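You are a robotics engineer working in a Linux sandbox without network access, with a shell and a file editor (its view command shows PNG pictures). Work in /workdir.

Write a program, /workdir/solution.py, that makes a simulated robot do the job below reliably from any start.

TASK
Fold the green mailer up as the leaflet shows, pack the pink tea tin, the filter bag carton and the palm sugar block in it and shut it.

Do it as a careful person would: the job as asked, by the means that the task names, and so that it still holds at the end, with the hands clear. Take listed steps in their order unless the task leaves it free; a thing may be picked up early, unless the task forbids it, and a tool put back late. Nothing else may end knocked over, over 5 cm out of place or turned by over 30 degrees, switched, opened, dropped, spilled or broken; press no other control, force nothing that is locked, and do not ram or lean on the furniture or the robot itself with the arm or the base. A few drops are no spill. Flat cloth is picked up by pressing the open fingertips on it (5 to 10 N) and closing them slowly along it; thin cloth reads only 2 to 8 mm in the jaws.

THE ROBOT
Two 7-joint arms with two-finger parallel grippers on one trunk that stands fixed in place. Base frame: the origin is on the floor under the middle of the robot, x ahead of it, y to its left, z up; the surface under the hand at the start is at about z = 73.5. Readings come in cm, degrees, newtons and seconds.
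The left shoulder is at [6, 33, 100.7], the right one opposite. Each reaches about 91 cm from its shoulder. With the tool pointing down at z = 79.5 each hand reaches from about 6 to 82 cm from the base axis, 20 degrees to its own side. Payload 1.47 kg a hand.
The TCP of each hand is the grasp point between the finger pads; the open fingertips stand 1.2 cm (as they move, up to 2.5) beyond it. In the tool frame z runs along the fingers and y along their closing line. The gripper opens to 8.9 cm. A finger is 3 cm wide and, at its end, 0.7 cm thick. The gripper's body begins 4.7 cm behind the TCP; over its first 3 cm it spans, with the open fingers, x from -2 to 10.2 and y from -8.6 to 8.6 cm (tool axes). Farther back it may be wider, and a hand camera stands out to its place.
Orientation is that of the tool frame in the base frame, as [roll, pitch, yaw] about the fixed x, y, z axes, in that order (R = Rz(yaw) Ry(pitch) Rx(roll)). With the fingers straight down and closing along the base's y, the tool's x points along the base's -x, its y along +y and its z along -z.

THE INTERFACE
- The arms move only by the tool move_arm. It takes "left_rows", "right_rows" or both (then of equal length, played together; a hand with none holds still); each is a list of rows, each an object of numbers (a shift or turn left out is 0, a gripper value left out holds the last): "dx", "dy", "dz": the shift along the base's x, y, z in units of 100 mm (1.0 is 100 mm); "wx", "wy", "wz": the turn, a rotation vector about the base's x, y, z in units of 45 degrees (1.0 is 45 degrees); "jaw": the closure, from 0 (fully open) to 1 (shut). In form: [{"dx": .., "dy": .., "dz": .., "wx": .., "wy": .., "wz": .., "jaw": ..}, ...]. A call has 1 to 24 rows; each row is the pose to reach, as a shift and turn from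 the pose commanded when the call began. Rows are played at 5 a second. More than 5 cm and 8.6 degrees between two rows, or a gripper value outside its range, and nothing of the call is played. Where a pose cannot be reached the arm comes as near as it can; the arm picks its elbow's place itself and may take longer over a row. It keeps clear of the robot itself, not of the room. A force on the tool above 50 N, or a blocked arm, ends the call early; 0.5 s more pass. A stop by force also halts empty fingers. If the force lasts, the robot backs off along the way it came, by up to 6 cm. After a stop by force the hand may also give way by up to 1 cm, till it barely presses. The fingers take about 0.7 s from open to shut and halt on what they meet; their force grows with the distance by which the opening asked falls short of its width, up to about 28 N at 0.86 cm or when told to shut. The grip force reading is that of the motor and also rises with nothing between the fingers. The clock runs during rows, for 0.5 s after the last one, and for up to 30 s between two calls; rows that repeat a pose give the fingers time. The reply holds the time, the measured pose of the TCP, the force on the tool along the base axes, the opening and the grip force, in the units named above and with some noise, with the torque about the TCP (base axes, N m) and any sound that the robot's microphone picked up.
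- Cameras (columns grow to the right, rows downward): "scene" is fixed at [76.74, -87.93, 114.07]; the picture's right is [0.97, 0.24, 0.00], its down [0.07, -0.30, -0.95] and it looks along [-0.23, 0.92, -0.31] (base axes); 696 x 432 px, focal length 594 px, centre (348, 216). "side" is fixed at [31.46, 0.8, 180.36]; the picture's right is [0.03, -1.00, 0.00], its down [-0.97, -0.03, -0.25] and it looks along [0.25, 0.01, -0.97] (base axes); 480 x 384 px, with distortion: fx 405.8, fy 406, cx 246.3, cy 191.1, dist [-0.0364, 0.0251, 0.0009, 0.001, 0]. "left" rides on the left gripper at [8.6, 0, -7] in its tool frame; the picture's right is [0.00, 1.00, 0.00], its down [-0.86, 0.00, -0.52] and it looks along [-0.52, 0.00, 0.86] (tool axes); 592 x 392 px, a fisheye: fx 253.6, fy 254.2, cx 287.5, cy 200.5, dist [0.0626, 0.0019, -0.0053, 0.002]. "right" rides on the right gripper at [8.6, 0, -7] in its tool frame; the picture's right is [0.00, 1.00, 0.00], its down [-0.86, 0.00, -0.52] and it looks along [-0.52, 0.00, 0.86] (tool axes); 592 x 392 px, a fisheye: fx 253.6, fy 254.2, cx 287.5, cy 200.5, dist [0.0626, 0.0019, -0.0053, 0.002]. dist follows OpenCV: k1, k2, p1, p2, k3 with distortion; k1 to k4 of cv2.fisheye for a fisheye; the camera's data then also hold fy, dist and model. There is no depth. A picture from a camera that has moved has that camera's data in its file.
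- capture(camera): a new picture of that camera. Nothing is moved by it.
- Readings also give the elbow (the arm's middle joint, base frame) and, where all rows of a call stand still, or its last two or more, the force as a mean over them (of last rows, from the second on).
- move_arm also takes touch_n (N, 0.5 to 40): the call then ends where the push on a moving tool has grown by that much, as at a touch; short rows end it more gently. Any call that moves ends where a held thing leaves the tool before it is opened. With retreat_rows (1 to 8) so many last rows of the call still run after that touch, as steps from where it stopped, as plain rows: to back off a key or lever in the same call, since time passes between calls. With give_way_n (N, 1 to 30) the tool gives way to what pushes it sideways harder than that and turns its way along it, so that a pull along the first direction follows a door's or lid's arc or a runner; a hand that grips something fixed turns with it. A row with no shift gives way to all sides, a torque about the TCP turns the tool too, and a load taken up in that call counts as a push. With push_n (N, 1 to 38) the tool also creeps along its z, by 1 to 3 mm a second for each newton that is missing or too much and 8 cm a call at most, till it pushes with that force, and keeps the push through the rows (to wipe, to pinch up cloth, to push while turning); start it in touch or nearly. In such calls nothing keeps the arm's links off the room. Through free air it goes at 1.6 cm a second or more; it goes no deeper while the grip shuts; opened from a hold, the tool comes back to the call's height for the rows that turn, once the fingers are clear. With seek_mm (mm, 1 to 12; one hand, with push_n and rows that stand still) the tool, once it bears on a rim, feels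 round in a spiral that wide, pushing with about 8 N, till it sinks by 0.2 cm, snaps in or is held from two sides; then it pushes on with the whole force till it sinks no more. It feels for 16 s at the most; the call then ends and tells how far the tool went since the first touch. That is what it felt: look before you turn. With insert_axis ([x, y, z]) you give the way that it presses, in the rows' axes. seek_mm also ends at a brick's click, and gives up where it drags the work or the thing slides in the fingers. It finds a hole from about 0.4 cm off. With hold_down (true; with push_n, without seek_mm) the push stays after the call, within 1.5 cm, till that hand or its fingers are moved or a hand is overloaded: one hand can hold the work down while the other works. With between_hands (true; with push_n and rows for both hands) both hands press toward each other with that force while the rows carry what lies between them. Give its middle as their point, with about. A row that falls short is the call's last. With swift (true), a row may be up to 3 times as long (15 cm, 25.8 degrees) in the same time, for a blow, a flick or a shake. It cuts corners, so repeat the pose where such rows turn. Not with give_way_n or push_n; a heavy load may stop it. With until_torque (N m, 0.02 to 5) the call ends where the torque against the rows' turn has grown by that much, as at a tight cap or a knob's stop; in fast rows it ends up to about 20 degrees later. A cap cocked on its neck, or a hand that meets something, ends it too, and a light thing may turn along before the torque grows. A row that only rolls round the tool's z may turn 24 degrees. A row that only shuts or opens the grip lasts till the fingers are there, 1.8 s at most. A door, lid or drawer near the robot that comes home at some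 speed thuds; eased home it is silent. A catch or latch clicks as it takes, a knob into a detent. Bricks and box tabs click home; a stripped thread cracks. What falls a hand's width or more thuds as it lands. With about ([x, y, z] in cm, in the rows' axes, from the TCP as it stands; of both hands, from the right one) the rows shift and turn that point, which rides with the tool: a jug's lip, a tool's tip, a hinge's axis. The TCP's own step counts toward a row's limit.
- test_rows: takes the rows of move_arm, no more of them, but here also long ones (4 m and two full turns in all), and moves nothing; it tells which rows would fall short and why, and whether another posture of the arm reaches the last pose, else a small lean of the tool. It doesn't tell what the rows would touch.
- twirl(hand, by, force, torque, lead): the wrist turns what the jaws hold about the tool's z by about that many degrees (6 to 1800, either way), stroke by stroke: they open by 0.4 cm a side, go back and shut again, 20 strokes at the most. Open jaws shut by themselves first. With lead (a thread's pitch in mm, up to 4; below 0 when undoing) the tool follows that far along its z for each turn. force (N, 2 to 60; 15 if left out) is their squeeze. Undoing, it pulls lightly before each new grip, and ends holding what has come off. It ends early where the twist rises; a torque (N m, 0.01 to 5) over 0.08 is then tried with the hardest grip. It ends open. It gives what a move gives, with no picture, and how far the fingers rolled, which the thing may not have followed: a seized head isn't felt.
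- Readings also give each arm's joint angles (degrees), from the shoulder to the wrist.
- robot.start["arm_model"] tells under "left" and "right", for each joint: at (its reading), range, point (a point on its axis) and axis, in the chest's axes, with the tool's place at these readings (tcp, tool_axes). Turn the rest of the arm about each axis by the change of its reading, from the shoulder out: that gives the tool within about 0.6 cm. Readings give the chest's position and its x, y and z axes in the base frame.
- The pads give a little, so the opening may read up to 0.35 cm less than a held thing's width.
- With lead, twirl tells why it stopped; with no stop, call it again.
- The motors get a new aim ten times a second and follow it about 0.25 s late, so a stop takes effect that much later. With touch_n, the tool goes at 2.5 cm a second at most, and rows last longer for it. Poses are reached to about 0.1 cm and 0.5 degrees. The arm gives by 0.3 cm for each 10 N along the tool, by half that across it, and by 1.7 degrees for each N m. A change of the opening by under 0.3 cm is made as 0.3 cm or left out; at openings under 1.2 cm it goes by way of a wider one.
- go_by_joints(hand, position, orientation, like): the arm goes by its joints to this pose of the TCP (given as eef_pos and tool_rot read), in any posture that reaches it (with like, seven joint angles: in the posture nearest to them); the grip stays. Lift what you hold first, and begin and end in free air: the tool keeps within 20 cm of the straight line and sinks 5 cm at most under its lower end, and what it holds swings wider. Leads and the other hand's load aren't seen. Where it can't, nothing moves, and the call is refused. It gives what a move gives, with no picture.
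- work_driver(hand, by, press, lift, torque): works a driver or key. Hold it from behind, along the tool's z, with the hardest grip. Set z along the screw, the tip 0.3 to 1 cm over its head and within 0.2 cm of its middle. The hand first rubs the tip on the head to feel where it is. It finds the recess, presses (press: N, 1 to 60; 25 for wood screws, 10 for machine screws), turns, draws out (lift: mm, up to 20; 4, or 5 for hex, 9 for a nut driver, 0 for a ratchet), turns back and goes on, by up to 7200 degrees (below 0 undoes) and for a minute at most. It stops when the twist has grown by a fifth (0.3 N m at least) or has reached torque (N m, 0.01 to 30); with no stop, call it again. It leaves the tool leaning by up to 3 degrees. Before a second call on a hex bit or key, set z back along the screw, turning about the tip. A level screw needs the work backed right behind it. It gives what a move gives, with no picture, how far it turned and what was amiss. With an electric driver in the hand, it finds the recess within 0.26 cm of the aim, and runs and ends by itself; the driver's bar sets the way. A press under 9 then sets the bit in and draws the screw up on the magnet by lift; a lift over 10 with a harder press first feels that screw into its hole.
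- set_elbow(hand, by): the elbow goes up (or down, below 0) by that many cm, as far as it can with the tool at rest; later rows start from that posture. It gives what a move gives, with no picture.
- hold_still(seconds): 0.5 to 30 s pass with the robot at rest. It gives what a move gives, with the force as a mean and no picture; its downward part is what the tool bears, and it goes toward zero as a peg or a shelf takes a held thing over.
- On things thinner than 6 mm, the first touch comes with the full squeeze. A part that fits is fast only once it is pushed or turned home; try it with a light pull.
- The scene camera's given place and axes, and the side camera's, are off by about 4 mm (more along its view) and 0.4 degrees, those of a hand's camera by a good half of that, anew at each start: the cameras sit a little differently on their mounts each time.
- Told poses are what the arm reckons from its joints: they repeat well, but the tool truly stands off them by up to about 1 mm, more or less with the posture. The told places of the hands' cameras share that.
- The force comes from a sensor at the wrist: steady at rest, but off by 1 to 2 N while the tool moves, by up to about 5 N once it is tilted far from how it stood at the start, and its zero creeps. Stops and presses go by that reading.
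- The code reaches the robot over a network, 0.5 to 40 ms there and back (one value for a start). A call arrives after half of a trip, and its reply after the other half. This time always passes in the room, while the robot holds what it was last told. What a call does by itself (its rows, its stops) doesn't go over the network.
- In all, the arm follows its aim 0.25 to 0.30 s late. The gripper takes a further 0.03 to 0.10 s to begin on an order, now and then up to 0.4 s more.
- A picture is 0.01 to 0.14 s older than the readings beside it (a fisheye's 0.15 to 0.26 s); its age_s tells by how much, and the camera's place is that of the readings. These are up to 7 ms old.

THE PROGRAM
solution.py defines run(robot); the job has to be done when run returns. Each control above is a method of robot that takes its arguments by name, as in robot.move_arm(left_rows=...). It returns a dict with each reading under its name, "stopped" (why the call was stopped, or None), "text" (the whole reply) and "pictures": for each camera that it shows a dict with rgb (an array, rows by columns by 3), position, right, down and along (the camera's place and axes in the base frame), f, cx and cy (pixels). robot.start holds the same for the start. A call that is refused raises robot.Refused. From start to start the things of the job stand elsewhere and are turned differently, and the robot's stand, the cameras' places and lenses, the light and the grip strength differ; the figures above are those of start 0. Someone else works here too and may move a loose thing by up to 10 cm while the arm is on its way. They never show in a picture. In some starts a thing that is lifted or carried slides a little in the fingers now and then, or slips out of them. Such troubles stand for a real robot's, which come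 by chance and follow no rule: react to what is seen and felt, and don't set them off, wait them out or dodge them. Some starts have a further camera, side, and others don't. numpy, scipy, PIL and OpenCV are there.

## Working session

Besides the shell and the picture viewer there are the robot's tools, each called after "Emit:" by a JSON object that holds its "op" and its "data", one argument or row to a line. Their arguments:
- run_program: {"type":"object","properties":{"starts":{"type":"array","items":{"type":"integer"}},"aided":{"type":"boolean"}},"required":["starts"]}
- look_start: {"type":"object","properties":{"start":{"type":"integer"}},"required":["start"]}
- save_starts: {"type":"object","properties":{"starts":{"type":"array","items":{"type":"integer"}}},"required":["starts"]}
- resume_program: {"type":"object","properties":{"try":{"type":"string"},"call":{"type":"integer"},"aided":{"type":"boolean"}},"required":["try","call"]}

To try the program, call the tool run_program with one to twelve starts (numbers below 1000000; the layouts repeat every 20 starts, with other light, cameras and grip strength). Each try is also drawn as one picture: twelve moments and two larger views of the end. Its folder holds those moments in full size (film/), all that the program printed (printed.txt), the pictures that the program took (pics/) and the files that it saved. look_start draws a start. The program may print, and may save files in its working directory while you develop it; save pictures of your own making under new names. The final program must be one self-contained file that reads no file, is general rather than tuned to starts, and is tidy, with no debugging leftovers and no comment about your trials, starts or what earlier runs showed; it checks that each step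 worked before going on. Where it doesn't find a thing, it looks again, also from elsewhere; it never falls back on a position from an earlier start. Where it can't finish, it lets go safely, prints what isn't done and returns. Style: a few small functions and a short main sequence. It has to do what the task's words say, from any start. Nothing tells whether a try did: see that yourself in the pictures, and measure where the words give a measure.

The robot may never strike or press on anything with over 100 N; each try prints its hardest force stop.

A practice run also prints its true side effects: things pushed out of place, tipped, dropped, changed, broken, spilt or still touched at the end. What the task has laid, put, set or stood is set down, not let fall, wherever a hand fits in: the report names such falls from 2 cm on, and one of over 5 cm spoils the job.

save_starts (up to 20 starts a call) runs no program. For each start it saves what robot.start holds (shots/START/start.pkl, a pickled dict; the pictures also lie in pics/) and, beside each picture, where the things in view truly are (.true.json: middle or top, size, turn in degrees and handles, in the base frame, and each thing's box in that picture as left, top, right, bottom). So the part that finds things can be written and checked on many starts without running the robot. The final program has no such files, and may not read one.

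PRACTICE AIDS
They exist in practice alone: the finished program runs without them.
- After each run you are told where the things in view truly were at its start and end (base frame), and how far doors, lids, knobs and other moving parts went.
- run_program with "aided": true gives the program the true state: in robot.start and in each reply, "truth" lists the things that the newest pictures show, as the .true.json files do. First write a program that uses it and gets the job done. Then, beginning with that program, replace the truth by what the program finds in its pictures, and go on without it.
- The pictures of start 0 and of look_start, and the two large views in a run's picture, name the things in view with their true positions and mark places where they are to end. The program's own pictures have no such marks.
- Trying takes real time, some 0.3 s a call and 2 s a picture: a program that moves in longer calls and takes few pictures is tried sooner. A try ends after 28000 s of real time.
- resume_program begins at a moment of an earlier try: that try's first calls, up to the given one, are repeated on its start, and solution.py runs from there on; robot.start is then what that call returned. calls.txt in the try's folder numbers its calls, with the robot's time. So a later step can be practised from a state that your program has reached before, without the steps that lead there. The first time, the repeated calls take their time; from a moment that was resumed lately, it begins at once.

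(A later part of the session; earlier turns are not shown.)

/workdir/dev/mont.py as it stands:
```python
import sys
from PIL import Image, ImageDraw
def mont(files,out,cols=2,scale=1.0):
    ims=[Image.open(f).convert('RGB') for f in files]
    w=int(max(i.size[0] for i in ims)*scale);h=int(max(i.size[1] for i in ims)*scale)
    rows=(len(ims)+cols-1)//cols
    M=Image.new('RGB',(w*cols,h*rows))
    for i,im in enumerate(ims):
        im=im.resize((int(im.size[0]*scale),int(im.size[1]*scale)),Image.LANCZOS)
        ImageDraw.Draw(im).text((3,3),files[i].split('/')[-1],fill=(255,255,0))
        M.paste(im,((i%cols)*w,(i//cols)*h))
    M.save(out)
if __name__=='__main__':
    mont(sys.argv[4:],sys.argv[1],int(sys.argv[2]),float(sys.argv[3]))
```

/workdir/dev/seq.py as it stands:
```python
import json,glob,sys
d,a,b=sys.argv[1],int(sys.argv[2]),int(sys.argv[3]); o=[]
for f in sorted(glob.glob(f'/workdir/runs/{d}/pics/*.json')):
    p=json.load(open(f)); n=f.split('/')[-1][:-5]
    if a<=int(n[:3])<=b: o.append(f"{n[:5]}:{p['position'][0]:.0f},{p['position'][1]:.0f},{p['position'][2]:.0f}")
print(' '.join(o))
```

Emit:
{"op": "run_program", "data": {
  "starts": [240,241,242,243,244,245,246,247,248,249]
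}}

```text
start 240: the program ran to its end; ended at 698 s after 424 calls; force stops 0; side effects: none; picture: runs/126_start240/film.png
truly, at the start (base frame, cm): green mailer middle [50.1, 0.3, 73.6], turned 23.0 degrees; pink tea tin middle [73.7, -24.1, 75.4], turned 98.0 degrees; green mailer inside top [50.0, 0.7, 73.8], turned 23.0 degrees; filter bag carton middle [64.8, -24.8, 75.3], turned 89.0 degrees; palm sugar block middle [55.8, -25.4, 75.3], turned 97.0 degrees; green mailer back wall middle [46.6, 8.7, 73.6], turned to -0.0 degrees (shut 90.0, open 0.0); green mailer left back ear middle [35.9, 4.0, 73.6], turned to 0.0 degrees (shut 90.0, open 0.0); green mailer left outer wall middle [38.6, -4.5, 73.6], turned to -0.0 degrees (shut 90.0, open 0.0); green mailer lid middle [43.1, 16.9, 73.6], turned to -0.0 degrees (shut 90.0, open 0.0); green mailer right back ear middle [57.3, 13.1, 73.6], turned to 0.0 degrees (shut 90.0, open 0.0); green mailer front wall middle [53.6, -8.0, 73.6], turned to 0.0 degrees (shut 90.0, open 0.0); green mailer left lid wing middle [33.4, 12.8, 73.6], turned to 0.0 degrees (shut 90.0, open 0.0); green mailer left wall top middle [35.4, -5.9, 73.6], turned to -0.0 degrees (shut 90.0, open 0.0); green mailer right outer wall middle [61.6, 5.2, 73.6], turned to -0.0 degrees (shut 90.0, open 0.0); green mailer left front ear middle [42.9, -12.4, 73.6], turned to -0.0 degrees (shut 90.0, open 0.0); green mailer right lid wing middle [52.8, 21.0, 73.6], turned to 0.0 degrees (shut 90.0, open 0.0)
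truly, at the end (base frame, cm): green mailer middle [48.8, 15.1, 73.6], turned -93.0 degrees; pink tea tin middle [51.6, 18.6, 74.8], turned -92.0 degrees; filter bag carton middle [46.7, 18.8, 74.7], turned -92.0 degrees; palm sugar block middle [47.3, 12.1, 74.7], turned 177.0 degrees; green mailer right wall top middle [48.3, 6.1, 79.9], turned to 91.9 degrees (shut 90.0, open 0.0); green mailer left wall top middle [49.2, 24.1, 79.9], turned to 92.3 degrees (shut 90.0, open 0.0); green mailer right lid wing middle [48.4, 6.9, 77.4], turned to 89.0 degrees (shut 90.0, open 0.0); green mailer left lid wing middle [49.2, 23.3, 77.4], turned to 90.1 degrees (shut 90.0, open 0.0); green mailer right front ear middle [45.0, 6.3, 76.7], turned to 89.5 degrees (shut 90.0, open 0.0); green mailer right outer wall middle [48.3, 5.8, 76.8], turned to 89.6 degrees (shut 90.0, open 0.0); green mailer right inner wall middle [48.3, 6.5, 76.8], turned to 87.4 degrees (shut 90.0, open 0.0); green mailer left outer wall middle [49.2, 24.5, 76.8], turned to 89.6 degrees (shut 90.0, open 0.0); green mailer left front ear middle [45.9, 24.3, 76.7], turned to 89.5 degrees (shut 90.0, open 0.0); green mailer left inner wall middle [49.2, 23.8, 76.8], turned to 87.1 degrees (shut 90.0, open 0.0); green mailer lid middle [48.8, 15.1, 79.8], turned to 90.7 degrees (shut 90.0, open 0.0); green mailer left back ear middle [52.4, 24.0, 76.6], turned to 89.5 degrees (shut 90.0, open 0.0)
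truly, parts that move: green mailer back wall turns from 90 (shut) to 0 (open) degrees: -0 at the start, -0 to 153.7 on the way, 91.1 at the end; green mailer left back ear turns from 90 (shut) to 0 (open) degrees: 0 at the start, -50.3 to 154.8 on the way, 89.5 at the end; green mailer left outer wall turns from 90 (shut) to 0 (open) degrees: -0 at the start, -0.5 to 90.4 on the way, 89.6 at the end; green mailer lid turns from 90 (shut) to 0 (open) degrees: -0 at the start, -24.6 to 90.7 on the way, 90.7 at the end; green mailer right back ear turns from 90 (shut) to 0 (open) degrees: 0 at the start, -50.3 to 160.1 on the way, 89.5 at the end; green mailer front wall turns from 90 (shut) to 0 (open) degrees: 0 at the start, 0 to 152.7 on the way, 89.3 at the end; green mailer left lid wing turns from 90 (shut) to 0 (open) degrees: 0 at the start, -0.1 to 154.2 on the way, 90.1 at the end; green mailer left wall top turns from 90 (shut) to 0 (open) degrees: -0 at the start, -0.5 to 98.1 on the way, 92.3 at the end
raise_back: the mailer is not seen
The mailer is folded, packed and shut.

start 241: the program ran to its end; ended at 673 s after 402 calls; force stops 0; side effects: none; picture: runs/126_start241/film.png
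truly, at the start (base frame, cm): green mailer middle [43.9, 12.2, 73.6], turned -126.0 degrees; pink tea tin middle [61.8, -27.3, 75.4], turned 61.0 degrees; green mailer inside top [44.2, 12.0, 73.8], turned -126.0 degrees; filter bag carton middle [54.2, -22.4, 75.3], turned 52.0 degrees; palm sugar block middle [46.6, -17.6, 75.3], turned 60.0 degrees; green mailer front wall middle [36.6, 17.5, 73.6], turned to 0.0 degrees (shut 90.0, open 0.0); green mailer back wall middle [51.2, 6.9, 73.6], turned to -0.0 degrees (shut 90.0, open 0.0); green mailer left outer wall middle [51.2, 22.4, 73.6], turned to -0.0 degrees (shut 90.0, open 0.0); green mailer left front ear middle [43.5, 26.9, 73.6], turned to -0.0 degrees (shut 90.0, open 0.0); green mailer left back ear middle [57.9, 16.4, 73.6], turned to 0.0 degrees (shut 90.0, open 0.0); green mailer right outer wall middle [36.5, 2.1, 73.6], turned to -0.0 degrees (shut 90.0, open 0.0); green mailer left wall top middle [53.2, 25.2, 73.6], turned to 0.0 degrees (shut 90.0, open 0.0); green mailer right front ear middle [29.8, 8.1, 73.6], turned to -0.0 degrees (shut 90.0, open 0.0); green mailer right back ear middle [44.3, -2.4, 73.6], turned to 0.0 degrees (shut 90.0, open 0.0); green mailer right wall top middle [34.5, -0.7, 73.6], turned to 0.0 degrees (shut 90.0, open 0.0); green mailer left inner wall middle [55.2, 28.0, 73.6], turned to 0.0 degrees (shut 90.0, open 0.0)
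truly, at the end (base frame, cm): green mailer middle [48.0, 18.8, 73.6], turned -90.0 degrees; pink tea tin middle [51.0, 22.6, 74.8], turned 92.0 degrees; green mailer inside top [48.4, 18.8, 73.8], turned -90.0 degrees; filter bag carton middle [45.6, 22.5, 74.7], turned 91.0 degrees; palm sugar block middle [46.7, 15.8, 74.7], turned -179.0 degrees; green mailer right wall top middle [48.1, 9.8, 80.0], turned to 90.0 degrees (shut 90.0, open 0.0); green mailer left wall top middle [47.9, 27.8, 79.9], turned to 92.0 degrees (shut 90.0, open 0.0); green mailer right lid wing middle [48.1, 10.5, 77.5], turned to 89.0 degrees (shut 90.0, open 0.0); green mailer left lid wing middle [48.0, 27.0, 77.5], turned to 89.0 degrees (shut 90.0, open 0.0); green mailer right outer wall middle [48.1, 9.4, 76.8], turned to 89.6 degrees (shut 90.0, open 0.0); green mailer right front ear middle [44.8, 9.7, 76.7], turned to 89.5 degrees (shut 90.0, open 0.0); green mailer left outer wall middle [47.9, 28.1, 76.8], turned to 89.6 degrees (shut 90.0, open 0.0); green mailer left front ear middle [44.6, 27.8, 76.7], turned to 89.5 degrees (shut 90.0, open 0.0); green mailer right inner wall middle [48.1, 10.1, 76.9], turned to 89.3 degrees (shut 90.0, open 0.0); green mailer left inner wall middle [47.9, 27.4, 76.8], turned to 87.3 degrees (shut 90.0, open 0.0); green mailer lid middle [48.0, 18.8, 79.8], turned to 90.3 degrees (shut 90.0, open 0.0)
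truly, parts that move: green mailer front wall turns from 90 (shut) to 0 (open) degrees: 0 at the start, 0 to 153.6 on the way, 89.4 at the end; green mailer back wall turns from 90 (shut) to 0 (open) degrees: -0 at the start, -0 to 154.3 on the way, 91 at the end; green mailer left outer wall turns from 90 (shut) to 0 (open) degrees: -0 at the start, -0.7 to 90.4 on the way, 89.6 at the end; green mailer left front ear turns from 90 (shut) to 0 (open) degrees: -0 at the start, -53.7 to 152.1 on the way, 89.5 at the end; green mailer left back ear turns from 90 (shut) to 0 (open) degrees: 0 at the start, -52.3 to 154.6 on the way, 89.5 at the end; green mailer right outer wall turns from 90 (shut) to 0 (open) degrees: -0 at the start, -0 to 90.4 on the way, 89.6 at the end; green mailer left wall top turns from 90 (shut) to 0 (open) degrees: 0 at the start, -0.6 to 98.9 on the way, 92 at the end; green mailer right front ear turns from 90 (shut) to 0 (open) degrees: -0 at the start, -53.7 to 153.2 on the way, 89.5 at the end
The mailer is folded, packed and shut.

start 242: the program ran to its end; ended at 676 s after 403 calls; force stops 0; side effects: none; picture: runs/126_start242/film.png
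truly, at the start (base frame, cm): green mailer middle [48.7, 16.5, 73.6], turned -83.0 degrees; pink tea tin middle [64.9, -24.9, 75.4], turned 68.0 degrees; green mailer inside top [49.1, 16.6, 73.8], turned -83.0 degrees; filter bag carton middle [56.8, -20.9, 75.3], turned 59.0 degrees; palm sugar block middle [48.8, -16.9, 75.3], turned 67.0 degrees; order board middle [56.8, -20.9, 73.9], turned 64.0 degrees; green mailer front wall middle [39.7, 15.4, 73.6], turned to 0.0 degrees (shut 90.0, open 0.0); green mailer right inner wall middle [51.1, -2.7, 73.6], turned to 0.0 degrees (shut 90.0, open 0.0); green mailer right front ear middle [41.3, 3.9, 73.6], turned to -0.0 degrees (shut 90.0, open 0.0); green mailer right wall top middle [50.7, 0.7, 73.6], turned to 0.0 degrees (shut 90.0, open 0.0); green mailer left front ear middle [38.4, 27.0, 73.6], turned to -0.0 degrees (shut 90.0, open 0.0); green mailer right outer wall middle [50.2, 4.1, 73.6], turned to -0.0 degrees (shut 90.0, open 0.0); green mailer left outer wall middle [47.2, 28.9, 73.6], turned to -0.0 degrees (shut 90.0, open 0.0); green mailer back wall middle [57.7, 17.6, 73.6], turned to -0.0 degrees (shut 90.0, open 0.0); green mailer left wall top middle [46.7, 32.4, 73.6], turned to 0.0 degrees (shut 90.0, open 0.0); green mailer right back ear middle [59.0, 6.1, 73.6], turned to 0.0 degrees (shut 90.0, open 0.0)
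truly, at the end (base frame, cm): green mailer middle [49.3, 18.9, 73.6], turned -92.0 degrees; pink tea tin middle [52.3, 22.4, 74.8], turned 87.0 degrees; green mailer inside top [49.7, 18.9, 73.8], turned -92.0 degrees; filter bag carton middle [47.2, 22.6, 74.7], turned 89.0 degrees; palm sugar block middle [47.9, 15.9, 74.7], turned 178.0 degrees; green mailer right wall top middle [48.9, 9.9, 80.0], turned to 88.7 degrees (shut 90.0, open 0.0); green mailer left wall top middle [49.7, 27.9, 79.9], turned to 91.2 degrees (shut 90.0, open 0.0); green mailer right lid wing middle [49.0, 10.6, 77.4], turned to 89.0 degrees (shut 90.0, open 0.0); green mailer left lid wing middle [49.7, 27.1, 77.4], turned to 89.0 degrees (shut 90.0, open 0.0); green mailer right outer wall middle [48.9, 9.5, 76.8], turned to 89.6 degrees (shut 90.0, open 0.0); green mailer right inner wall middle [48.9, 10.2, 76.9], turned to 90.7 degrees (shut 90.0, open 0.0); green mailer left outer wall middle [49.7, 28.2, 76.8], turned to 89.6 degrees (shut 90.0, open 0.0); green mailer left front ear middle [46.4, 28.0, 76.7], turned to 89.5 degrees (shut 90.0, open 0.0); green mailer left inner wall middle [49.7, 27.5, 76.8], turned to 88.1 degrees (shut 90.0, open 0.0); green mailer lid middle [49.3, 18.9, 79.7], turned to 91.0 degrees (shut 90.0, open 0.0); green mailer right back ear middle [52.1, 9.7, 76.6], turned to 89.5 degrees (shut 90.0, open 0.0)
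truly, parts that move: green mailer front wall turns from 90 (shut) to 0 (open) degrees: 0 at the start, 0 to 154.4 on the way, 89.2 at the end; green mailer right inner wall turns from 90 (shut) to 0 (open) degrees: 0 at the start, 0 to 109.9 on the way, 90.7 at the end; green mailer right front ear turns from 90 (shut) to 0 (open) degrees: -0 at the start, -56.5 to 149 on the way, 89.5 at the end; green mailer right wall top turns from 90 (shut) to 0 (open) degrees: 0 at the start, 0 to 98.1 on the way, 88.7 at the end; green mailer left front ear turns from 90 (shut) to 0 (open) degrees: -0 at the start, -56.5 to 148.6 on the way, 89.5 at the end; green mailer right outer wall turns from 90 (shut) to 0 (open) degrees: -0 at the start, -0 to 90.4 on the way, 89.6 at the end; green mailer left outer wall turns from 90 (shut) to 0 (open) degrees: -0 at the start, -0.1 to 90.4 on the way, 89.6 at the end; green mailer back wall turns from 90 (shut) to 0 (open) degrees: -0 at the start, -0 to 154.1 on the way, 91.2 at the end
The mailer is folded, packed and shut.

start 243: the program ran to its end; ended at 697 s after 420 calls; force stops 0; side effects: none; picture: runs/126_start243/film.png
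truly, at the start (base frame, cm): green mailer middle [40.2, 10.9, 73.6], turned -47.0 degrees; pink tea tin middle [54.0, -26.8, 75.4], turned -98.0 degrees; green mailer inside top [40.5, 11.2, 73.8], turned -47.0 degrees; filter bag carton middle [62.8, -28.6, 75.3], turned -107.0 degrees; palm sugar block middle [71.6, -30.4, 75.3], turned -99.0 degrees; green mailer back wall middle [46.8, 17.1, 73.6], turned to -0.0 degrees (shut 90.0, open 0.0); green mailer right back ear middle [54.7, 8.6, 73.6], turned to 0.0 degrees (shut 90.0, open 0.0); green mailer right outer wall middle [48.8, 1.8, 73.6], turned to -0.0 degrees (shut 90.0, open 0.0); green mailer front wall middle [33.6, 4.7, 73.6], turned to 0.0 degrees (shut 90.0, open 0.0); green mailer right wall top middle [51.2, -0.7, 73.6], turned to 0.0 degrees (shut 90.0, open 0.0); green mailer lid middle [53.2, 23.2, 73.6], turned to -0.0 degrees (shut 90.0, open 0.0); green mailer left back ear middle [38.7, 25.5, 73.6], turned to 0.0 degrees (shut 90.0, open 0.0); green mailer right front ear middle [41.7, -3.7, 73.6], turned to -0.0 degrees (shut 90.0, open 0.0); green mailer left outer wall middle [31.6, 20.0, 73.6], turned to -0.0 degrees (shut 90.0, open 0.0); green mailer right lid wing middle [60.5, 15.6, 73.6], turned to 0.0 degrees (shut 90.0, open 0.0); green mailer right inner wall middle [53.5, -3.2, 73.6], turned to 0.0 degrees (shut 90.0, open 0.0)
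truly, at the end (base frame, cm): green mailer middle [49.1, 15.4, 73.6], turned -91.0 degrees; pink tea tin middle [52.0, 18.9, 74.8], turned 92.0 degrees; filter bag carton middle [46.9, 19.1, 74.7], turned 90.0 degrees; palm sugar block middle [47.7, 12.3, 74.7], turned 0.0 degrees; green mailer right wall top middle [49.0, 6.4, 79.9], turned to 91.4 degrees (shut 90.0, open 0.0); green mailer left wall top middle [49.2, 24.4, 79.9], turned to 91.9 degrees (shut 90.0, open 0.0); green mailer right lid wing middle [49.0, 7.2, 77.4], turned to 89.7 degrees (shut 90.0, open 0.0); green mailer left lid wing middle [49.2, 23.7, 77.4], turned to 89.0 degrees (shut 90.0, open 0.0); green mailer right outer wall middle [49.0, 6.1, 76.8], turned to 89.6 degrees (shut 90.0, open 0.0); green mailer right front ear middle [45.7, 6.5, 76.7], turned to 89.5 degrees (shut 90.0, open 0.0); green mailer left outer wall middle [49.2, 24.8, 76.8], turned to 89.6 degrees (shut 90.0, open 0.0); green mailer left front ear middle [45.9, 24.5, 76.7], turned to 89.5 degrees (shut 90.0, open 0.0); green mailer right inner wall middle [49.0, 6.8, 76.8], turned to 88.0 degrees (shut 90.0, open 0.0); green mailer left inner wall middle [49.2, 24.1, 76.8], turned to 87.4 degrees (shut 90.0, open 0.0); green mailer lid middle [49.1, 15.4, 79.7], turned to 91.3 degrees (shut 90.0, open 0.0); green mailer right back ear middle [52.2, 6.4, 76.6], turned to 89.5 degrees (shut 90.0, open 0.0)
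truly, parts that move: green mailer back wall turns from 90 (shut) to 0 (open) degrees: -0 at the start, -0 to 154.5 on the way, 91 at the end; green mailer right back ear turns from 90 (shut) to 0 (open) degrees: 0 at the start, -53.1 to 160.2 on the way, 89.5 at the end; green mailer right outer wall turns from 90 (shut) to 0 (open) degrees: -0 at the start, -0 to 90.4 on the way, 89.6 at the end; green mailer front wall turns from 90 (shut) to 0 (open) degrees: 0 at the start, 0 to 154.7 on the way, 89.4 at the end; green mailer right wall top turns from 90 (shut) to 0 (open) degrees: 0 at the start, 0 to 98.2 on the way, 91.4 at the end; green mailer lid turns from 90 (shut) to 0 (open) degrees: -0 at the start, -25.3 to 91.3 on the way, 91.3 at the end; green mailer left back ear turns from 90 (shut) to 0 (open) degrees: 0 at the start, -53.1 to 156.4 on the way, 89.5 at the end; green mailer right front ear turns from 90 (shut) to 0 (open) degrees: -0 at the start, -57.7 to 152.9 on the way, 89.5 at the end
The mailer is folded, packed and shut.

start 244: the program ran to its end; ended at 724 s after 419 calls; force stops 0; side effects: none; picture: runs/126_start244/film.png
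truly, at the start (base frame, cm): green mailer middle [42.5, 24.2, 73.6], turned -121.0 degrees; pink tea tin middle [34.9, -12.1, 75.4], turned -83.0 degrees; green mailer inside top [42.8, 24.0, 73.8], turned -121.0 degrees; filter bag carton middle [43.9, -11.7, 75.3], turned -92.0 degrees; palm sugar block middle [52.9, -11.3, 75.3], turned -84.0 degrees; order board middle [43.9, -11.7, 73.9], turned -87.0 degrees; green mailer front wall middle [34.8, 28.9, 73.6], turned to 0.0 degrees (shut 90.0, open 0.0); green mailer right front ear middle [28.8, 18.9, 73.6], turned to -0.0 degrees (shut 90.0, open 0.0); green mailer left front ear middle [40.8, 38.8, 73.6], turned to -0.0 degrees (shut 90.0, open 0.0); green mailer right outer wall middle [36.0, 13.5, 73.6], turned to -0.0 degrees (shut 90.0, open 0.0); green mailer left outer wall middle [48.9, 35.0, 73.6], turned to -0.0 degrees (shut 90.0, open 0.0); green mailer back wall middle [50.2, 19.6, 73.6], turned to -0.0 degrees (shut 90.0, open 0.0); green mailer right lid wing middle [52.5, 5.9, 73.6], turned to 0.0 degrees (shut 90.0, open 0.0); green mailer right wall top middle [34.2, 10.6, 73.6], turned to 0.0 degrees (shut 90.0, open 0.0); green mailer left wall top middle [50.7, 37.9, 73.6], turned to 0.0 degrees (shut 90.0, open 0.0); green mailer right back ear middle [44.1, 9.7, 73.6], turned to 0.0 degrees (shut 90.0, open 0.0)
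truly, at the end (base frame, cm): green mailer middle [47.8, 17.7, 73.6], turned -92.0 degrees; pink tea tin middle [50.9, 21.3, 74.8], turned 89.0 degrees; green mailer inside top [48.2, 17.6, 73.8], turned -92.0 degrees; filter bag carton middle [45.7, 21.4, 74.7], turned -91.0 degrees; palm sugar block middle [46.4, 14.7, 74.7], turned 179.0 degrees; green mailer right wall top middle [47.6, 8.6, 80.0], turned to 88.7 degrees (shut 90.0, open 0.0); green mailer left wall top middle [48.0, 26.7, 79.9], turned to 92.4 degrees (shut 90.0, open 0.0); green mailer right lid wing middle [47.6, 9.4, 77.5], turned to 89.0 degrees (shut 90.0, open 0.0); green mailer left lid wing middle [48.0, 25.8, 77.5], turned to 90.4 degrees (shut 90.0, open 0.0); green mailer left outer wall middle [48.1, 27.0, 76.8], turned to 89.6 degrees (shut 90.0, open 0.0); green mailer right front ear middle [44.2, 8.7, 76.7], turned to 89.5 degrees (shut 90.0, open 0.0); green mailer right outer wall middle [47.5, 8.3, 76.8], turned to 89.6 degrees (shut 90.0, open 0.0); green mailer right inner wall middle [47.6, 9.0, 76.9], turned to 90.7 degrees (shut 90.0, open 0.0); green mailer left inner wall middle [48.0, 26.3, 76.8], turned to 87.0 degrees (shut 90.0, open 0.0); green mailer lid middle [47.8, 17.7, 79.8], turned to 90.4 degrees (shut 90.0, open 0.0); green mailer left back ear middle [51.3, 26.6, 76.6], turned to 89.5 degrees (shut 90.0, open 0.0)
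truly, parts that move: green mailer front wall turns from 90 (shut) to 0 (open) degrees: 0 at the start, 0 to 152.7 on the way, 89.2 at the end; green mailer right front ear turns from 90 (shut) to 0 (open) degrees: -0 at the start, -50.5 to 151 on the way, 89.5 at the end; green mailer left front ear turns from 90 (shut) to 0 (open) degrees: -0 at the start, -50.5 to 151 on the way, 89.5 at the end; green mailer right outer wall turns from 90 (shut) to 0 (open) degrees: -0 at the start, -0 to 90.4 on the way, 89.6 at the end; green mailer left outer wall turns from 90 (shut) to 0 (open) degrees: -0 at the start, -0.8 to 90.4 on the way, 89.6 at the end; green mailer back wall turns from 90 (shut) to 0 (open) degrees: -0 at the start, -0 to 154 on the way, 91.2 at the end; green mailer right lid wing turns from 90 (shut) to 0 (open) degrees: 0 at the start, -1.8 to 147 on the way, 89 at the end; green mailer right wall top turns from 90 (shut) to 0 (open) degrees: 0 at the start, 0 to 98.1 on the way, 88.7 at the end
The mailer is folded, packed and shut.

start 245: the program ran to its end; ended at 685 s after 405 calls; force stops 0; side effects: none; picture: runs/126_start245/film.png
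truly, at the start (base frame, cm): green mailer middle [47.3, 8.8, 73.6], turned -111.0 degrees; pink tea tin middle [69.1, -17.5, 75.4], turned 171.0 degrees; green mailer inside top [47.7, 8.6, 73.8], turned -111.0 degrees; filter bag carton middle [67.1, -26.3, 75.3], turned 162.0 degrees; palm sugar block middle [65.2, -35.0, 75.3], turned 170.0 degrees; green mailer front wall middle [38.9, 12.0, 73.6], turned to 0.0 degrees (shut 90.0, open 0.0); green mailer right front ear middle [34.8, 1.1, 73.6], turned to -0.0 degrees (shut 90.0, open 0.0); green mailer right inner wall middle [40.4, -9.4, 73.6], turned to 0.0 degrees (shut 90.0, open 0.0); green mailer right outer wall middle [42.8, -2.9, 73.6], turned to -0.0 degrees (shut 90.0, open 0.0); green mailer right wall top middle [41.6, -6.2, 73.6], turned to 0.0 degrees (shut 90.0, open 0.0); green mailer left front ear middle [43.1, 22.8, 73.6], turned to -0.0 degrees (shut 90.0, open 0.0); green mailer right back ear middle [51.5, -5.3, 73.6], turned to 0.0 degrees (shut 90.0, open 0.0); green mailer back wall middle [55.8, 5.5, 73.6], turned to -0.0 degrees (shut 90.0, open 0.0); green mailer left outer wall middle [51.8, 20.4, 73.6], turned to -0.0 degrees (shut 90.0, open 0.0); green mailer left wall top middle [53.0, 23.7, 73.6], turned to 0.0 degrees (shut 90.0, open 0.0); green mailer right lid wing middle [60.4, -7.5, 73.6], turned to 0.0 degrees (shut 90.0, open 0.0)
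truly, at the end (base frame, cm): green mailer middle [48.5, 17.1, 73.6], turned -91.0 degrees; pink tea tin middle [51.5, 20.6, 74.8], turned -90.0 degrees; green mailer inside top [48.9, 17.0, 73.8], turned -91.0 degrees; filter bag carton middle [46.2, 20.9, 74.7], turned -91.0 degrees; palm sugar block middle [47.1, 14.1, 74.7], turned 0.0 degrees; green mailer left wall top middle [48.6, 26.1, 79.9], turned to 92.1 degrees (shut 90.0, open 0.0); green mailer right wall top middle [48.4, 8.0, 79.9], turned to 92.9 degrees (shut 90.0, open 0.0); green mailer left lid wing middle [48.7, 25.3, 77.4], turned to 89.0 degrees (shut 90.0, open 0.0); green mailer right lid wing middle [48.4, 8.8, 77.4], turned to 89.0 degrees (shut 90.0, open 0.0); green mailer left front ear middle [45.3, 26.1, 76.7], turned to 89.5 degrees (shut 90.0, open 0.0); green mailer left outer wall middle [48.7, 26.4, 76.8], turned to 89.6 degrees (shut 90.0, open 0.0); green mailer right front ear middle [45.1, 8.1, 76.7], turned to 89.5 degrees (shut 90.0, open 0.0); green mailer left inner wall middle [48.6, 25.7, 76.8], turned to 87.3 degrees (shut 90.0, open 0.0); green mailer right outer wall middle [48.4, 7.7, 76.8], turned to 89.6 degrees (shut 90.0, open 0.0); green mailer right inner wall middle [48.4, 8.4, 76.8], turned to 86.5 degrees (shut 90.0, open 0.0); green mailer left back ear middle [51.9, 26.0, 76.6], turned to 89.5 degrees (shut 90.0, open 0.0)
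truly, parts that move: green mailer front wall turns from 90 (shut) to 0 (open) degrees: 0 at the start, 0 to 152.2 on the way, 89.2 at the end; green mailer right front ear turns from 90 (shut) to 0 (open) degrees: -0 at the start, -49 to 152.4 on the way, 89.5 at the end; green mailer right inner wall turns from 90 (shut) to 0 (open) degrees: 0 at the start, 0 to 109.8 on the way, 86.5 at the end; green mailer right outer wall turns from 90 (shut) to 0 (open) degrees: -0 at the start, -0 to 90.4 on the way, 89.6 at the end; green mailer right wall top turns from 90 (shut) to 0 (open) degrees: 0 at the start, 0 to 98 on the way, 92.9 at the end; green mailer left front ear turns from 90 (shut) to 0 (open) degrees: -0 at the start, -49 to 153.5 on the way, 89.5 at the end; green mailer right back ear turns from 90 (shut) to 0 (open) degrees: 0 at the start, -51.7 to 159.7 on the way, 89.5 at the end; green mailer back wall turns from 90 (shut) to 0 (open) degrees: -0 at the start, -0 to 154.1 on the way, 91.1 at the end
The mailer is folded, packed and shut.

start 246: the program ran to its end; ended at 683 s after 410 calls; force stops 0; side effects: none; picture: runs/126_start246/film.png
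truly, at the start (base frame, cm): green mailer middle [64.3, 13.6, 73.6], turned 10.0 degrees; pink tea tin middle [67.3, -7.5, 75.4], turned 124.0 degrees; green mailer inside top [64.2, 14.0, 73.8], turned 10.0 degrees; filter bag carton middle [59.5, -12.0, 75.3], turned 115.0 degrees; palm sugar block middle [51.7, -16.5, 75.3], turned 123.0 degrees; green mailer left inner wall middle [45.2, 10.2, 73.6], turned to 0.0 degrees (shut 90.0, open 0.0); green mailer left wall top middle [48.6, 10.8, 73.6], turned to 0.0 degrees (shut 90.0, open 0.0); green mailer left back ear middle [51.3, 20.4, 73.6], turned to 0.0 degrees (shut 90.0, open 0.0); green mailer left outer wall middle [52.0, 11.4, 73.6], turned to -0.0 degrees (shut 90.0, open 0.0); green mailer left lid wing middle [50.8, 29.5, 73.6], turned to 0.0 degrees (shut 90.0, open 0.0); green mailer left front ear middle [54.5, 2.8, 73.6], turned to -0.0 degrees (shut 90.0, open 0.0); green mailer back wall middle [62.7, 22.6, 73.6], turned to -0.0 degrees (shut 90.0, open 0.0); order board middle [59.5, -12.0, 73.9], turned 120.0 degrees; green mailer lid middle [61.1, 31.3, 73.6], turned to -0.0 degrees (shut 90.0, open 0.0); green mailer front wall middle [65.9, 4.8, 73.6], turned to 0.0 degrees (shut 90.0, open 0.0); green mailer tuck flap middle [59.6, 39.7, 73.6], turned to -0.0 degrees (shut 90.0, open 0.0)
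truly, at the end (base frame, cm): green mailer middle [51.4, 14.2, 73.6], turned -92.0 degrees; pink tea tin middle [54.5, 17.8, 74.8], turned -91.0 degrees; green mailer inside top [51.8, 14.2, 73.8], turned -92.0 degrees; filter bag carton middle [49.5, 17.8, 74.7], turned -91.0 degrees; palm sugar block middle [50.2, 11.2, 74.7], turned 179.0 degrees; green mailer right wall top middle [51.1, 5.2, 79.9], turned to 91.8 degrees (shut 90.0, open 0.0); green mailer left wall top middle [51.8, 23.2, 79.9], turned to 92.5 degrees (shut 90.0, open 0.0); green mailer right lid wing middle [51.2, 5.9, 77.4], turned to 89.0 degrees (shut 90.0, open 0.0); green mailer left lid wing middle [51.8, 22.4, 77.4], turned to 89.0 degrees (shut 90.0, open 0.0); green mailer right front ear middle [47.8, 5.3, 76.7], turned to 89.5 degrees (shut 90.0, open 0.0); green mailer left front ear middle [48.5, 23.3, 76.7], turned to 89.5 degrees (shut 90.0, open 0.0); green mailer left outer wall middle [51.8, 23.5, 76.8], turned to 89.6 degrees (shut 90.0, open 0.0); green mailer right outer wall middle [51.1, 4.8, 76.8], turned to 89.6 degrees (shut 90.0, open 0.0); green mailer right inner wall middle [51.1, 5.6, 76.8], turned to 87.5 degrees (shut 90.0, open 0.0); green mailer left inner wall middle [51.8, 22.8, 76.8], turned to 86.9 degrees (shut 90.0, open 0.0); green mailer lid middle [51.5, 14.2, 79.7], turned to 91.0 degrees (shut 90.0, open 0.0)
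truly, parts that move: green mailer left inner wall turns from 90 (shut) to 0 (open) degrees: 0 at the start, 0 to 109.3 on the way, 86.9 at the end; green mailer left wall top turns from 90 (shut) to 0 (open) degrees: 0 at the start, -0.6 to 98 on the way, 92.5 at the end; green mailer left back ear turns from 90 (shut) to 0 (open) degrees: 0 at the start, -46.8 to 155.4 on the way, 89.5 at the end; green mailer left outer wall turns from 90 (shut) to 0 (open) degrees: -0 at the start, -0.6 to 90.4 on the way, 89.6 at the end; green mailer left lid wing turns from 90 (shut) to 0 (open) degrees: 0 at the start, 0 to 152 on the way, 89 at the end; green mailer left front ear turns from 90 (shut) to 0 (open) degrees: -0 at the start, -49.9 to 152.6 on the way, 89.5 at the end; green mailer back wall turns from 90 (shut) to 0 (open) degrees: -0 at the start, -0 to 152.8 on the way, 91.2 at the end; green mailer lid turns from 90 (shut) to 0 (open) degrees: -0 at the start, -25.4 to 91 on the way, 91 at the end
The mailer is folded, packed and shut.

start 247: the program ran to its end; ended at 805 s after 485 calls; force stops 0; side effects: none; picture: runs/126_start247/film.png
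truly, at the start (base frame, cm): green mailer middle [44.1, 19.6, 73.6], turned -127.0 degrees; pink tea tin middle [43.1, -18.3, 75.4], turned -80.0 degrees; green mailer inside top [44.4, 19.4, 73.8], turned -127.0 degrees; filter bag carton middle [52.1, -17.4, 75.3], turned -89.0 degrees; palm sugar block middle [61.0, -16.5, 75.3], turned -81.0 degrees; green mailer back wall middle [51.3, 14.1, 73.6], turned to -0.0 degrees (shut 90.0, open 0.0); green mailer left outer wall middle [51.7, 29.5, 73.6], turned to -0.0 degrees (shut 90.0, open 0.0); green mailer front wall middle [36.9, 25.1, 73.6], turned to 0.0 degrees (shut 90.0, open 0.0); green mailer left back ear middle [58.2, 23.4, 73.6], turned to 0.0 degrees (shut 90.0, open 0.0); green mailer left wall top middle [53.8, 32.3, 73.6], turned to 0.0 degrees (shut 90.0, open 0.0); green mailer left front ear middle [44.1, 34.3, 73.6], turned to -0.0 degrees (shut 90.0, open 0.0); green mailer right outer wall middle [36.5, 9.7, 73.6], turned to -0.0 degrees (shut 90.0, open 0.0); green mailer right back ear middle [44.1, 5.0, 73.6], turned to 0.0 degrees (shut 90.0, open 0.0); green mailer lid middle [58.3, 8.7, 73.6], turned to -0.0 degrees (shut 90.0, open 0.0); green mailer left inner wall middle [55.9, 35.0, 73.6], turned to 0.0 degrees (shut 90.0, open 0.0); green mailer right front ear middle [29.9, 15.8, 73.6], turned to -0.0 degrees (shut 90.0, open 0.0)
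truly, at the end (base frame, cm): green mailer middle [49.0, 18.3, 73.6], turned -94.0 degrees; pink tea tin middle [52.3, 21.9, 74.8], turned 87.0 degrees; green mailer inside top [49.4, 18.3, 73.8], turned -94.0 degrees; filter bag carton middle [46.9, 22.0, 74.7], turned 87.0 degrees; palm sugar block middle [47.2, 15.3, 74.7], turned -4.0 degrees; green mailer right wall top middle [48.4, 9.3, 79.9], turned to 91.8 degrees (shut 90.0, open 0.0); green mailer left wall top middle [49.7, 27.3, 79.9], turned to 92.1 degrees (shut 90.0, open 0.0); green mailer right lid wing middle [48.5, 10.1, 77.4], turned to 89.0 degrees (shut 90.0, open 0.0); green mailer left lid wing middle [49.7, 26.5, 77.4], turned to 89.0 degrees (shut 90.0, open 0.0); green mailer right front ear middle [45.1, 9.6, 76.7], turned to 89.5 degrees (shut 90.0, open 0.0); green mailer right outer wall middle [48.4, 9.0, 76.8], turned to 89.6 degrees (shut 90.0, open 0.0); green mailer right inner wall middle [48.4, 9.7, 76.8], turned to 87.6 degrees (shut 90.0, open 0.0); green mailer left outer wall middle [49.7, 27.6, 76.8], turned to 89.6 degrees (shut 90.0, open 0.0); green mailer left front ear middle [46.4, 27.5, 76.7], turned to 89.5 degrees (shut 90.0, open 0.0); green mailer left inner wall middle [49.6, 26.9, 76.8], turned to 87.2 degrees (shut 90.0, open 0.0); green mailer lid middle [49.1, 18.3, 79.7], turned to 91.5 degrees (shut 90.0, open 0.0)
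truly, parts that move: green mailer back wall turns from 90 (shut) to 0 (open) degrees: -0 at the start, -0 to 153.8 on the way, 90.6 at the end; green mailer left outer wall turns from 90 (shut) to 0 (open) degrees: -0 at the start, -0.1 to 90.4 on the way, 89.6 at the end; green mailer front wall turns from 90 (shut) to 0 (open) degrees: 0 at the start, 0 to 153.4 on the way, 89.9 at the end; green mailer left back ear turns from 90 (shut) to 0 (open) degrees: 0 at the start, -50.6 to 156.5 on the way, 89.5 at the end; green mailer left wall top turns from 90 (shut) to 0 (open) degrees: 0 at the start, -0.6 to 98 on the way, 92.1 at the end; green mailer left front ear turns from 90 (shut) to 0 (open) degrees: -0 at the start, -52.9 to 148.4 on the way, 89.5 at the end; green mailer right outer wall turns from 90 (shut) to 0 (open) degrees: -0 at the start, -0 to 90.4 on the way, 89.6 at the end; green mailer right back ear turns from 90 (shut) to 0 (open) degrees: 0 at the start, -50.6 to 159.6 on the way, 89.5 at the end
raise_back: the back panel is not folded
shut: the lid is not shut
The mailer is folded, packed and shut.

start 248: the program ran to its end; ended at 664 s after 393 calls; force stops 0; side effects: none; picture: runs/126_start248/film.png
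truly, at the start (base frame, cm): green mailer middle [57.3, 7.3, 73.6], turned 7.0 degrees; pink tea tin middle [66.8, -26.2, 75.4], turned 89.0 degrees; green mailer inside top [57.3, 7.7, 73.8], turned 7.0 degrees; filter bag carton middle [57.8, -25.4, 75.3], turned 80.0 degrees; palm sugar block middle [48.8, -24.6, 75.3], turned 88.0 degrees; order board middle [57.8, -25.4, 73.9], turned 85.0 degrees; green mailer left back ear middle [44.8, 14.8, 73.6], turned to 0.0 degrees (shut 90.0, open 0.0); green mailer left outer wall middle [44.9, 5.9, 73.6], turned to -0.0 degrees (shut 90.0, open 0.0); green mailer left wall top middle [41.5, 5.5, 73.6], turned to 0.0 degrees (shut 90.0, open 0.0); green mailer left inner wall middle [38.0, 5.1, 73.6], turned to 0.0 degrees (shut 90.0, open 0.0); green mailer left lid wing middle [44.8, 24.0, 73.6], turned to 0.0 degrees (shut 90.0, open 0.0); green mailer back wall middle [56.3, 16.3, 73.6], turned to -0.0 degrees (shut 90.0, open 0.0); green mailer left front ear middle [46.8, -2.9, 73.6], turned to -0.0 degrees (shut 90.0, open 0.0); green mailer lid middle [55.2, 25.1, 73.6], turned to -0.0 degrees (shut 90.0, open 0.0); green mailer front wall middle [58.4, -1.6, 73.6], turned to 0.0 degrees (shut 90.0, open 0.0); green mailer right back ear middle [67.8, 17.5, 73.6], turned to 0.0 degrees (shut 90.0, open 0.0)
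truly, at the end (base frame, cm): green mailer middle [48.4, 15.4, 73.6], turned -91.0 degrees; pink tea tin middle [51.4, 19.1, 74.8], turned -90.0 degrees; green mailer inside top [48.8, 15.4, 73.8], turned -91.0 degrees; filter bag carton middle [46.2, 19.2, 74.7], turned -91.0 degrees; palm sugar block middle [46.8, 12.3, 74.7], turned 179.0 degrees; green mailer right wall top middle [48.2, 6.4, 80.0], turned to 88.8 degrees (shut 90.0, open 0.0); green mailer left wall top middle [48.6, 24.4, 79.9], turned to 92.1 degrees (shut 90.0, open 0.0); green mailer right lid wing middle [48.2, 7.1, 77.5], turned to 89.0 degrees (shut 90.0, open 0.0); green mailer left lid wing middle [48.6, 23.6, 77.5], turned to 89.0 degrees (shut 90.0, open 0.0); green mailer right front ear middle [44.9, 6.5, 76.7], turned to 89.5 degrees (shut 90.0, open 0.0); green mailer right outer wall middle [48.1, 6.0, 76.8], turned to 89.6 degrees (shut 90.0, open 0.0); green mailer right inner wall middle [48.2, 6.8, 76.9], turned to 90.6 degrees (shut 90.0, open 0.0); green mailer left outer wall middle [48.6, 24.7, 76.8], turned to 89.6 degrees (shut 90.0, open 0.0); green mailer left front ear middle [45.3, 24.5, 76.7], turned to 89.5 degrees (shut 90.0, open 0.0); green mailer left inner wall middle [48.6, 24.0, 76.8], turned to 87.2 degrees (shut 90.0, open 0.0); green mailer lid middle [48.4, 15.4, 79.8], turned to 90.4 degrees (shut 90.0, open 0.0)
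truly, parts that move: green mailer left back ear turns from 90 (shut) to 0 (open) degrees: 0 at the start, -51 to 155 on the way, 89.5 at the end; green mailer left outer wall turns from 90 (shut) to 0 (open) degrees: -0 at the start, -0 to 90.4 on the way, 89.6 at the end; green mailer left wall top turns from 90 (shut) to 0 (open) degrees: 0 at the start, -0.6 to 98 on the way, 92.1 at the end; green mailer left inner wall turns from 90 (shut) to 0 (open) degrees: 0 at the start, 0 to 109.2 on the way, 87.2 at the end; green mailer left lid wing turns from 90 (shut) to 0 (open) degrees: 0 at the start, 0 to 150.8 on the way, 89 at the end; green mailer back wall turns from 90 (shut) to 0 (open) degrees: -0 at the start, -0.1 to 153.9 on the way, 90.9 at the end; green mailer left front ear turns from 90 (shut) to 0 (open) degrees: -0 at the start, -53.7 to 150.3 on the way, 89.5 at the end; green mailer lid turns from 90 (shut) to 0 (open) degrees: -0 at the start, -25 to 90.4 on the way, 90.4 at the end
The mailer is folded, packed and shut.

start 249: the program ran to its end; ended at 732 s after 425 calls; force stops 0; side effects: none; picture: runs/126_start249/film.png
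truly, at the start (base frame, cm): green mailer middle [58.9, 20.8, 73.6], turned -62.0 degrees; pink tea tin middle [66.2, -11.4, 75.4], turned -179.0 degrees; green mailer inside top [59.2, 21.0, 73.8], turned -62.0 degrees; filter bag carton middle [65.8, -20.3, 75.3], turned 172.0 degrees; palm sugar block middle [65.4, -29.3, 75.3], turned -180.0 degrees; green mailer left front ear middle [45.5, 26.7, 73.6], turned to -0.0 degrees (shut 90.0, open 0.0); green mailer left outer wall middle [52.9, 31.8, 73.6], turned to -0.0 degrees (shut 90.0, open 0.0); green mailer front wall middle [50.9, 16.5, 73.6], turned to 0.0 degrees (shut 90.0, open 0.0); green mailer left wall top middle [51.3, 34.8, 73.6], turned to 0.0 degrees (shut 90.0, open 0.0); green mailer left inner wall middle [49.6, 37.8, 73.6], turned to 0.0 degrees (shut 90.0, open 0.0); green mailer left back ear middle [61.2, 35.2, 73.6], turned to 0.0 degrees (shut 90.0, open 0.0); green mailer back wall middle [66.8, 25.1, 73.6], turned to -0.0 degrees (shut 90.0, open 0.0); green mailer right front ear middle [56.6, 6.3, 73.6], turned to -0.0 degrees (shut 90.0, open 0.0); green mailer right outer wall middle [64.8, 9.8, 73.6], turned to -0.0 degrees (shut 90.0, open 0.0); green mailer left lid wing middle [69.7, 38.6, 73.6], turned to 0.0 degrees (shut 90.0, open 0.0); green mailer right wall top middle [66.5, 6.7, 73.6], turned to 0.0 degrees (shut 90.0, open 0.0)
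truly, at the end (base frame, cm): green mailer middle [50.8, 14.5, 73.6], turned -91.0 degrees; pink tea tin middle [53.8, 18.0, 74.8], turned -90.0 degrees; green mailer inside top [51.2, 14.5, 73.8], turned -91.0 degrees; filter bag carton middle [48.5, 18.3, 74.7], turned -91.0 degrees; palm sugar block middle [49.1, 11.5, 74.7], turned -1.0 degrees; green mailer right wall top middle [50.6, 5.5, 80.0], turned to 87.0 degrees (shut 90.0, open 0.0); green mailer left wall top middle [51.0, 23.6, 79.9], turned to 93.0 degrees (shut 90.0, open 0.0); green mailer right lid wing middle [50.7, 6.3, 77.4], turned to 89.1 degrees (shut 90.0, open 0.0); green mailer left lid wing middle [51.0, 22.7, 77.4], turned to 90.3 degrees (shut 90.0, open 0.0); green mailer right front ear middle [47.3, 5.6, 76.7], turned to 89.5 degrees (shut 90.0, open 0.0); green mailer right outer wall middle [50.6, 5.2, 76.8], turned to 89.6 degrees (shut 90.0, open 0.0); green mailer right inner wall middle [50.6, 5.9, 76.9], turned to 92.4 degrees (shut 90.0, open 0.0); green mailer left outer wall middle [51.0, 23.9, 76.8], turned to 89.6 degrees (shut 90.0, open 0.0); green mailer left front ear middle [47.7, 23.6, 76.7], turned to 89.5 degrees (shut 90.0, open 0.0); green mailer left inner wall middle [51.0, 23.2, 76.8], turned to 86.3 degrees (shut 90.0, open 0.0); green mailer lid middle [50.8, 14.5, 79.7], turned to 91.0 degrees (shut 90.0, open 0.0)
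truly, parts that move: green mailer left front ear turns from 90 (shut) to 0 (open) degrees: -0 at the start, -43.4 to 150.8 on the way, 89.5 at the end; green mailer left outer wall turns from 90 (shut) to 0 (open) degrees: -0 at the start, -0.5 to 90.4 on the way, 89.6 at the end; green mailer front wall turns from 90 (shut) to 0 (open) degrees: 0 at the start, 0 to 150.8 on the way, 89.2 at the end; green mailer left wall top turns from 90 (shut) to 0 (open) degrees: 0 at the start, -0.6 to 98.8 on the way, 93 at the end; green mailer left inner wall turns from 90 (shut) to 0 (open) degrees: 0 at the start, 0 to 109.3 on the way, 86.3 at the end; green mailer left back ear turns from 90 (shut) to 0 (open) degrees: 0 at the start, -45.5 to 154.6 on the way, 89.5 at the end; green mailer back wall turns from 90 (shut) to 0 (open) degrees: -0 at the start, -0 to 152.4 on the way, 91.2 at the end; green mailer right front ear turns from 90 (shut) to 0 (open) degrees: -0 at the start, -43.4 to 148.5 on the way, 89.5 at the end
The mailer is folded, packed and shut.
```

View /workdir/runs/126_start247/film.png

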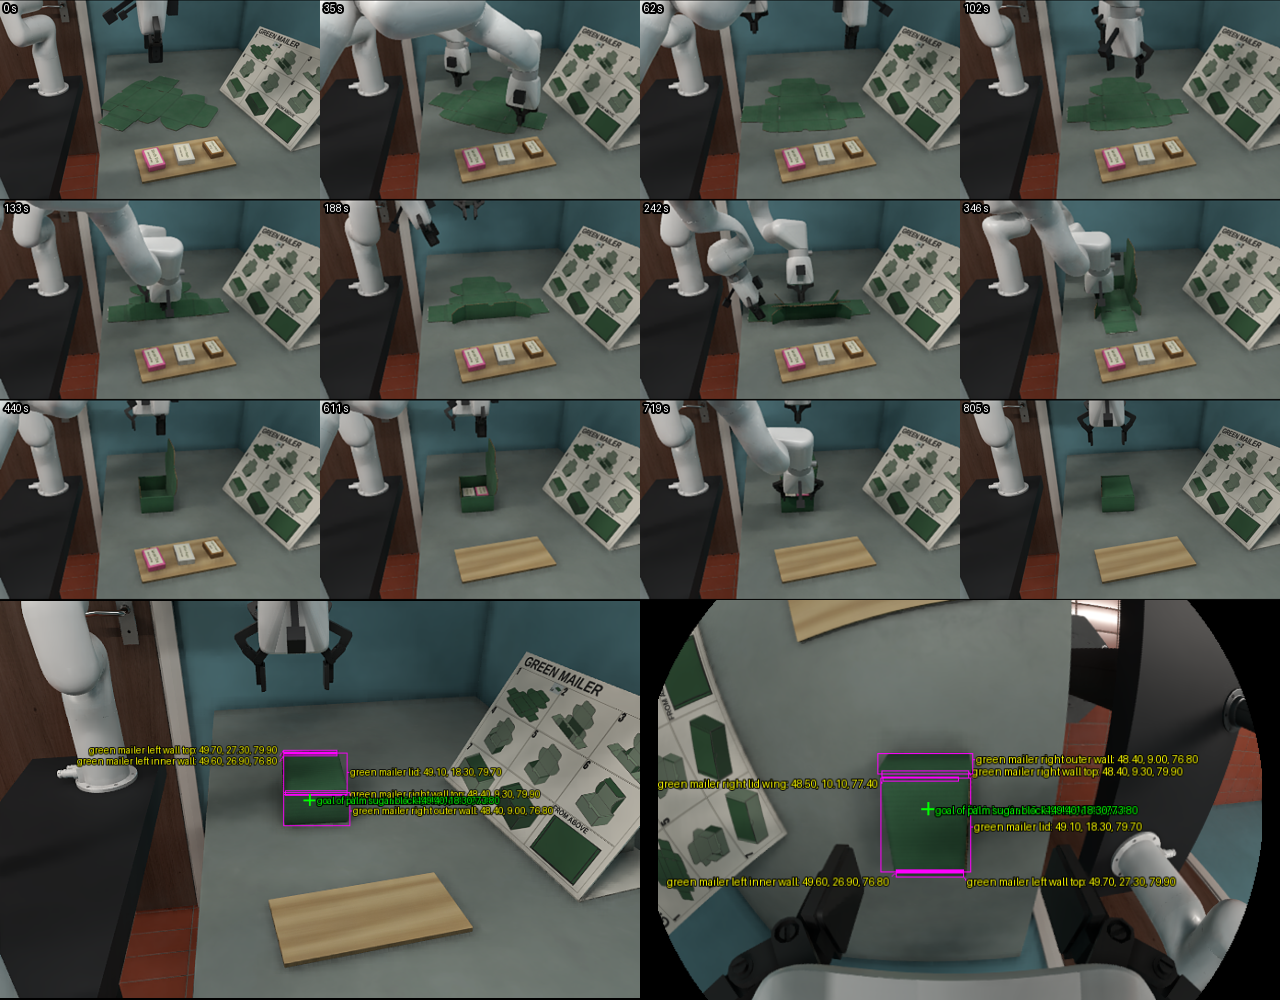

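```bash
cd /workdir; cp solution.py /tmp/solution_126.py; rm -rf /tmp/src_126; cp -r src /tmp/src_126; ls runs/126_start247/pics | grep png | tail -24 | tr '\n' ' '; echo; tail -42 runs/126_start247/calls.txt | tr '\n' ';'; echo; python3 dev/seq.py 126_start240 60 125; cat runs/122_start230/printed.txt
```

```text
461_left.png 462_right.png 468_left.png 469_right.png 474_left.png 475_right.png 477_left.png 478_right.png 482_left.png 483_right.png 496_left.png 497_right.png 499_left.png 506_left.png 507_right.png 510_left.png 511_right.png 513_left.png 514_right.png 517_left.png 518_right.png 532_left.png 533_right.png 535_left.png 
444 746.2 s move_arm;445 747.6 s go_by_joints;446 749.6 s go_by_joints;447 749.6 s capture;448 749.7 s capture;449 752.1 s move_arm;450 752.1 s capture;451 753.9 s move_arm;452 755.7 s move_arm;453 756.6 s move_arm;454 758.1 s go_by_joints;455 759.6 s go_by_joints;456 759.6 s capture;457 759.6 s capture;458 761.6 s go_by_joints;459 763.7 s go_by_joints;460 763.7 s capture;461 763.8 s capture;462 766.6 s move_arm;463 766.6 s capture;464 766.7 s capture;465 768.3 s move_arm;466 769.4 s move_arm;467 769.4 s capture;468 769.5 s capture;469 774.8 s move_arm;470 777.2 s move_arm;471 779.4 s move_arm;472 782.3 s move_arm;473 784.7 s move_arm;474 790.2 s hold_still;475 792.4 s move_arm;476 793.5 s move_arm;477 794.4 s move_arm;478 797.0 s move_arm;479 798.2 s go_by_joints;480 799.6 s go_by_joints;481 799.6 s capture;482 799.7 s capture;483 802.9 s move_arm;484 802.9 s capture;485 804.6 s move_arm;
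063_l:51,24,78 064_r:50,-14,89 074_l:51,24,105 075_r:51,-14,107 079_l:48,46,110 080_r:27,8,111 082_l:49,52,97 083_r:24,10,87 087_l:49,52,97 100_l:51,50,83 101_r:25,10,78 111_l:50,43,121 112_r:50,-29,120 116_l:48,46,111 117_r:27,8,110 119_l:50,52,97 120_r:25,10,87 123_l:50,52,97
pack: the mailer is not seen
The mailer is folded, packed and shut.
```

```bash
cd /workdir; P=runs/126_start247/pics; Q=runs/126_start240/pics; python3 dev/mont.py /tmp/m.png 3 1.0 $P/496_left.png $P/499_left.png $P/535_left.png $Q/087_left.png $Q/100_left.png $Q/101_right.png
```

```text
(no output)
```

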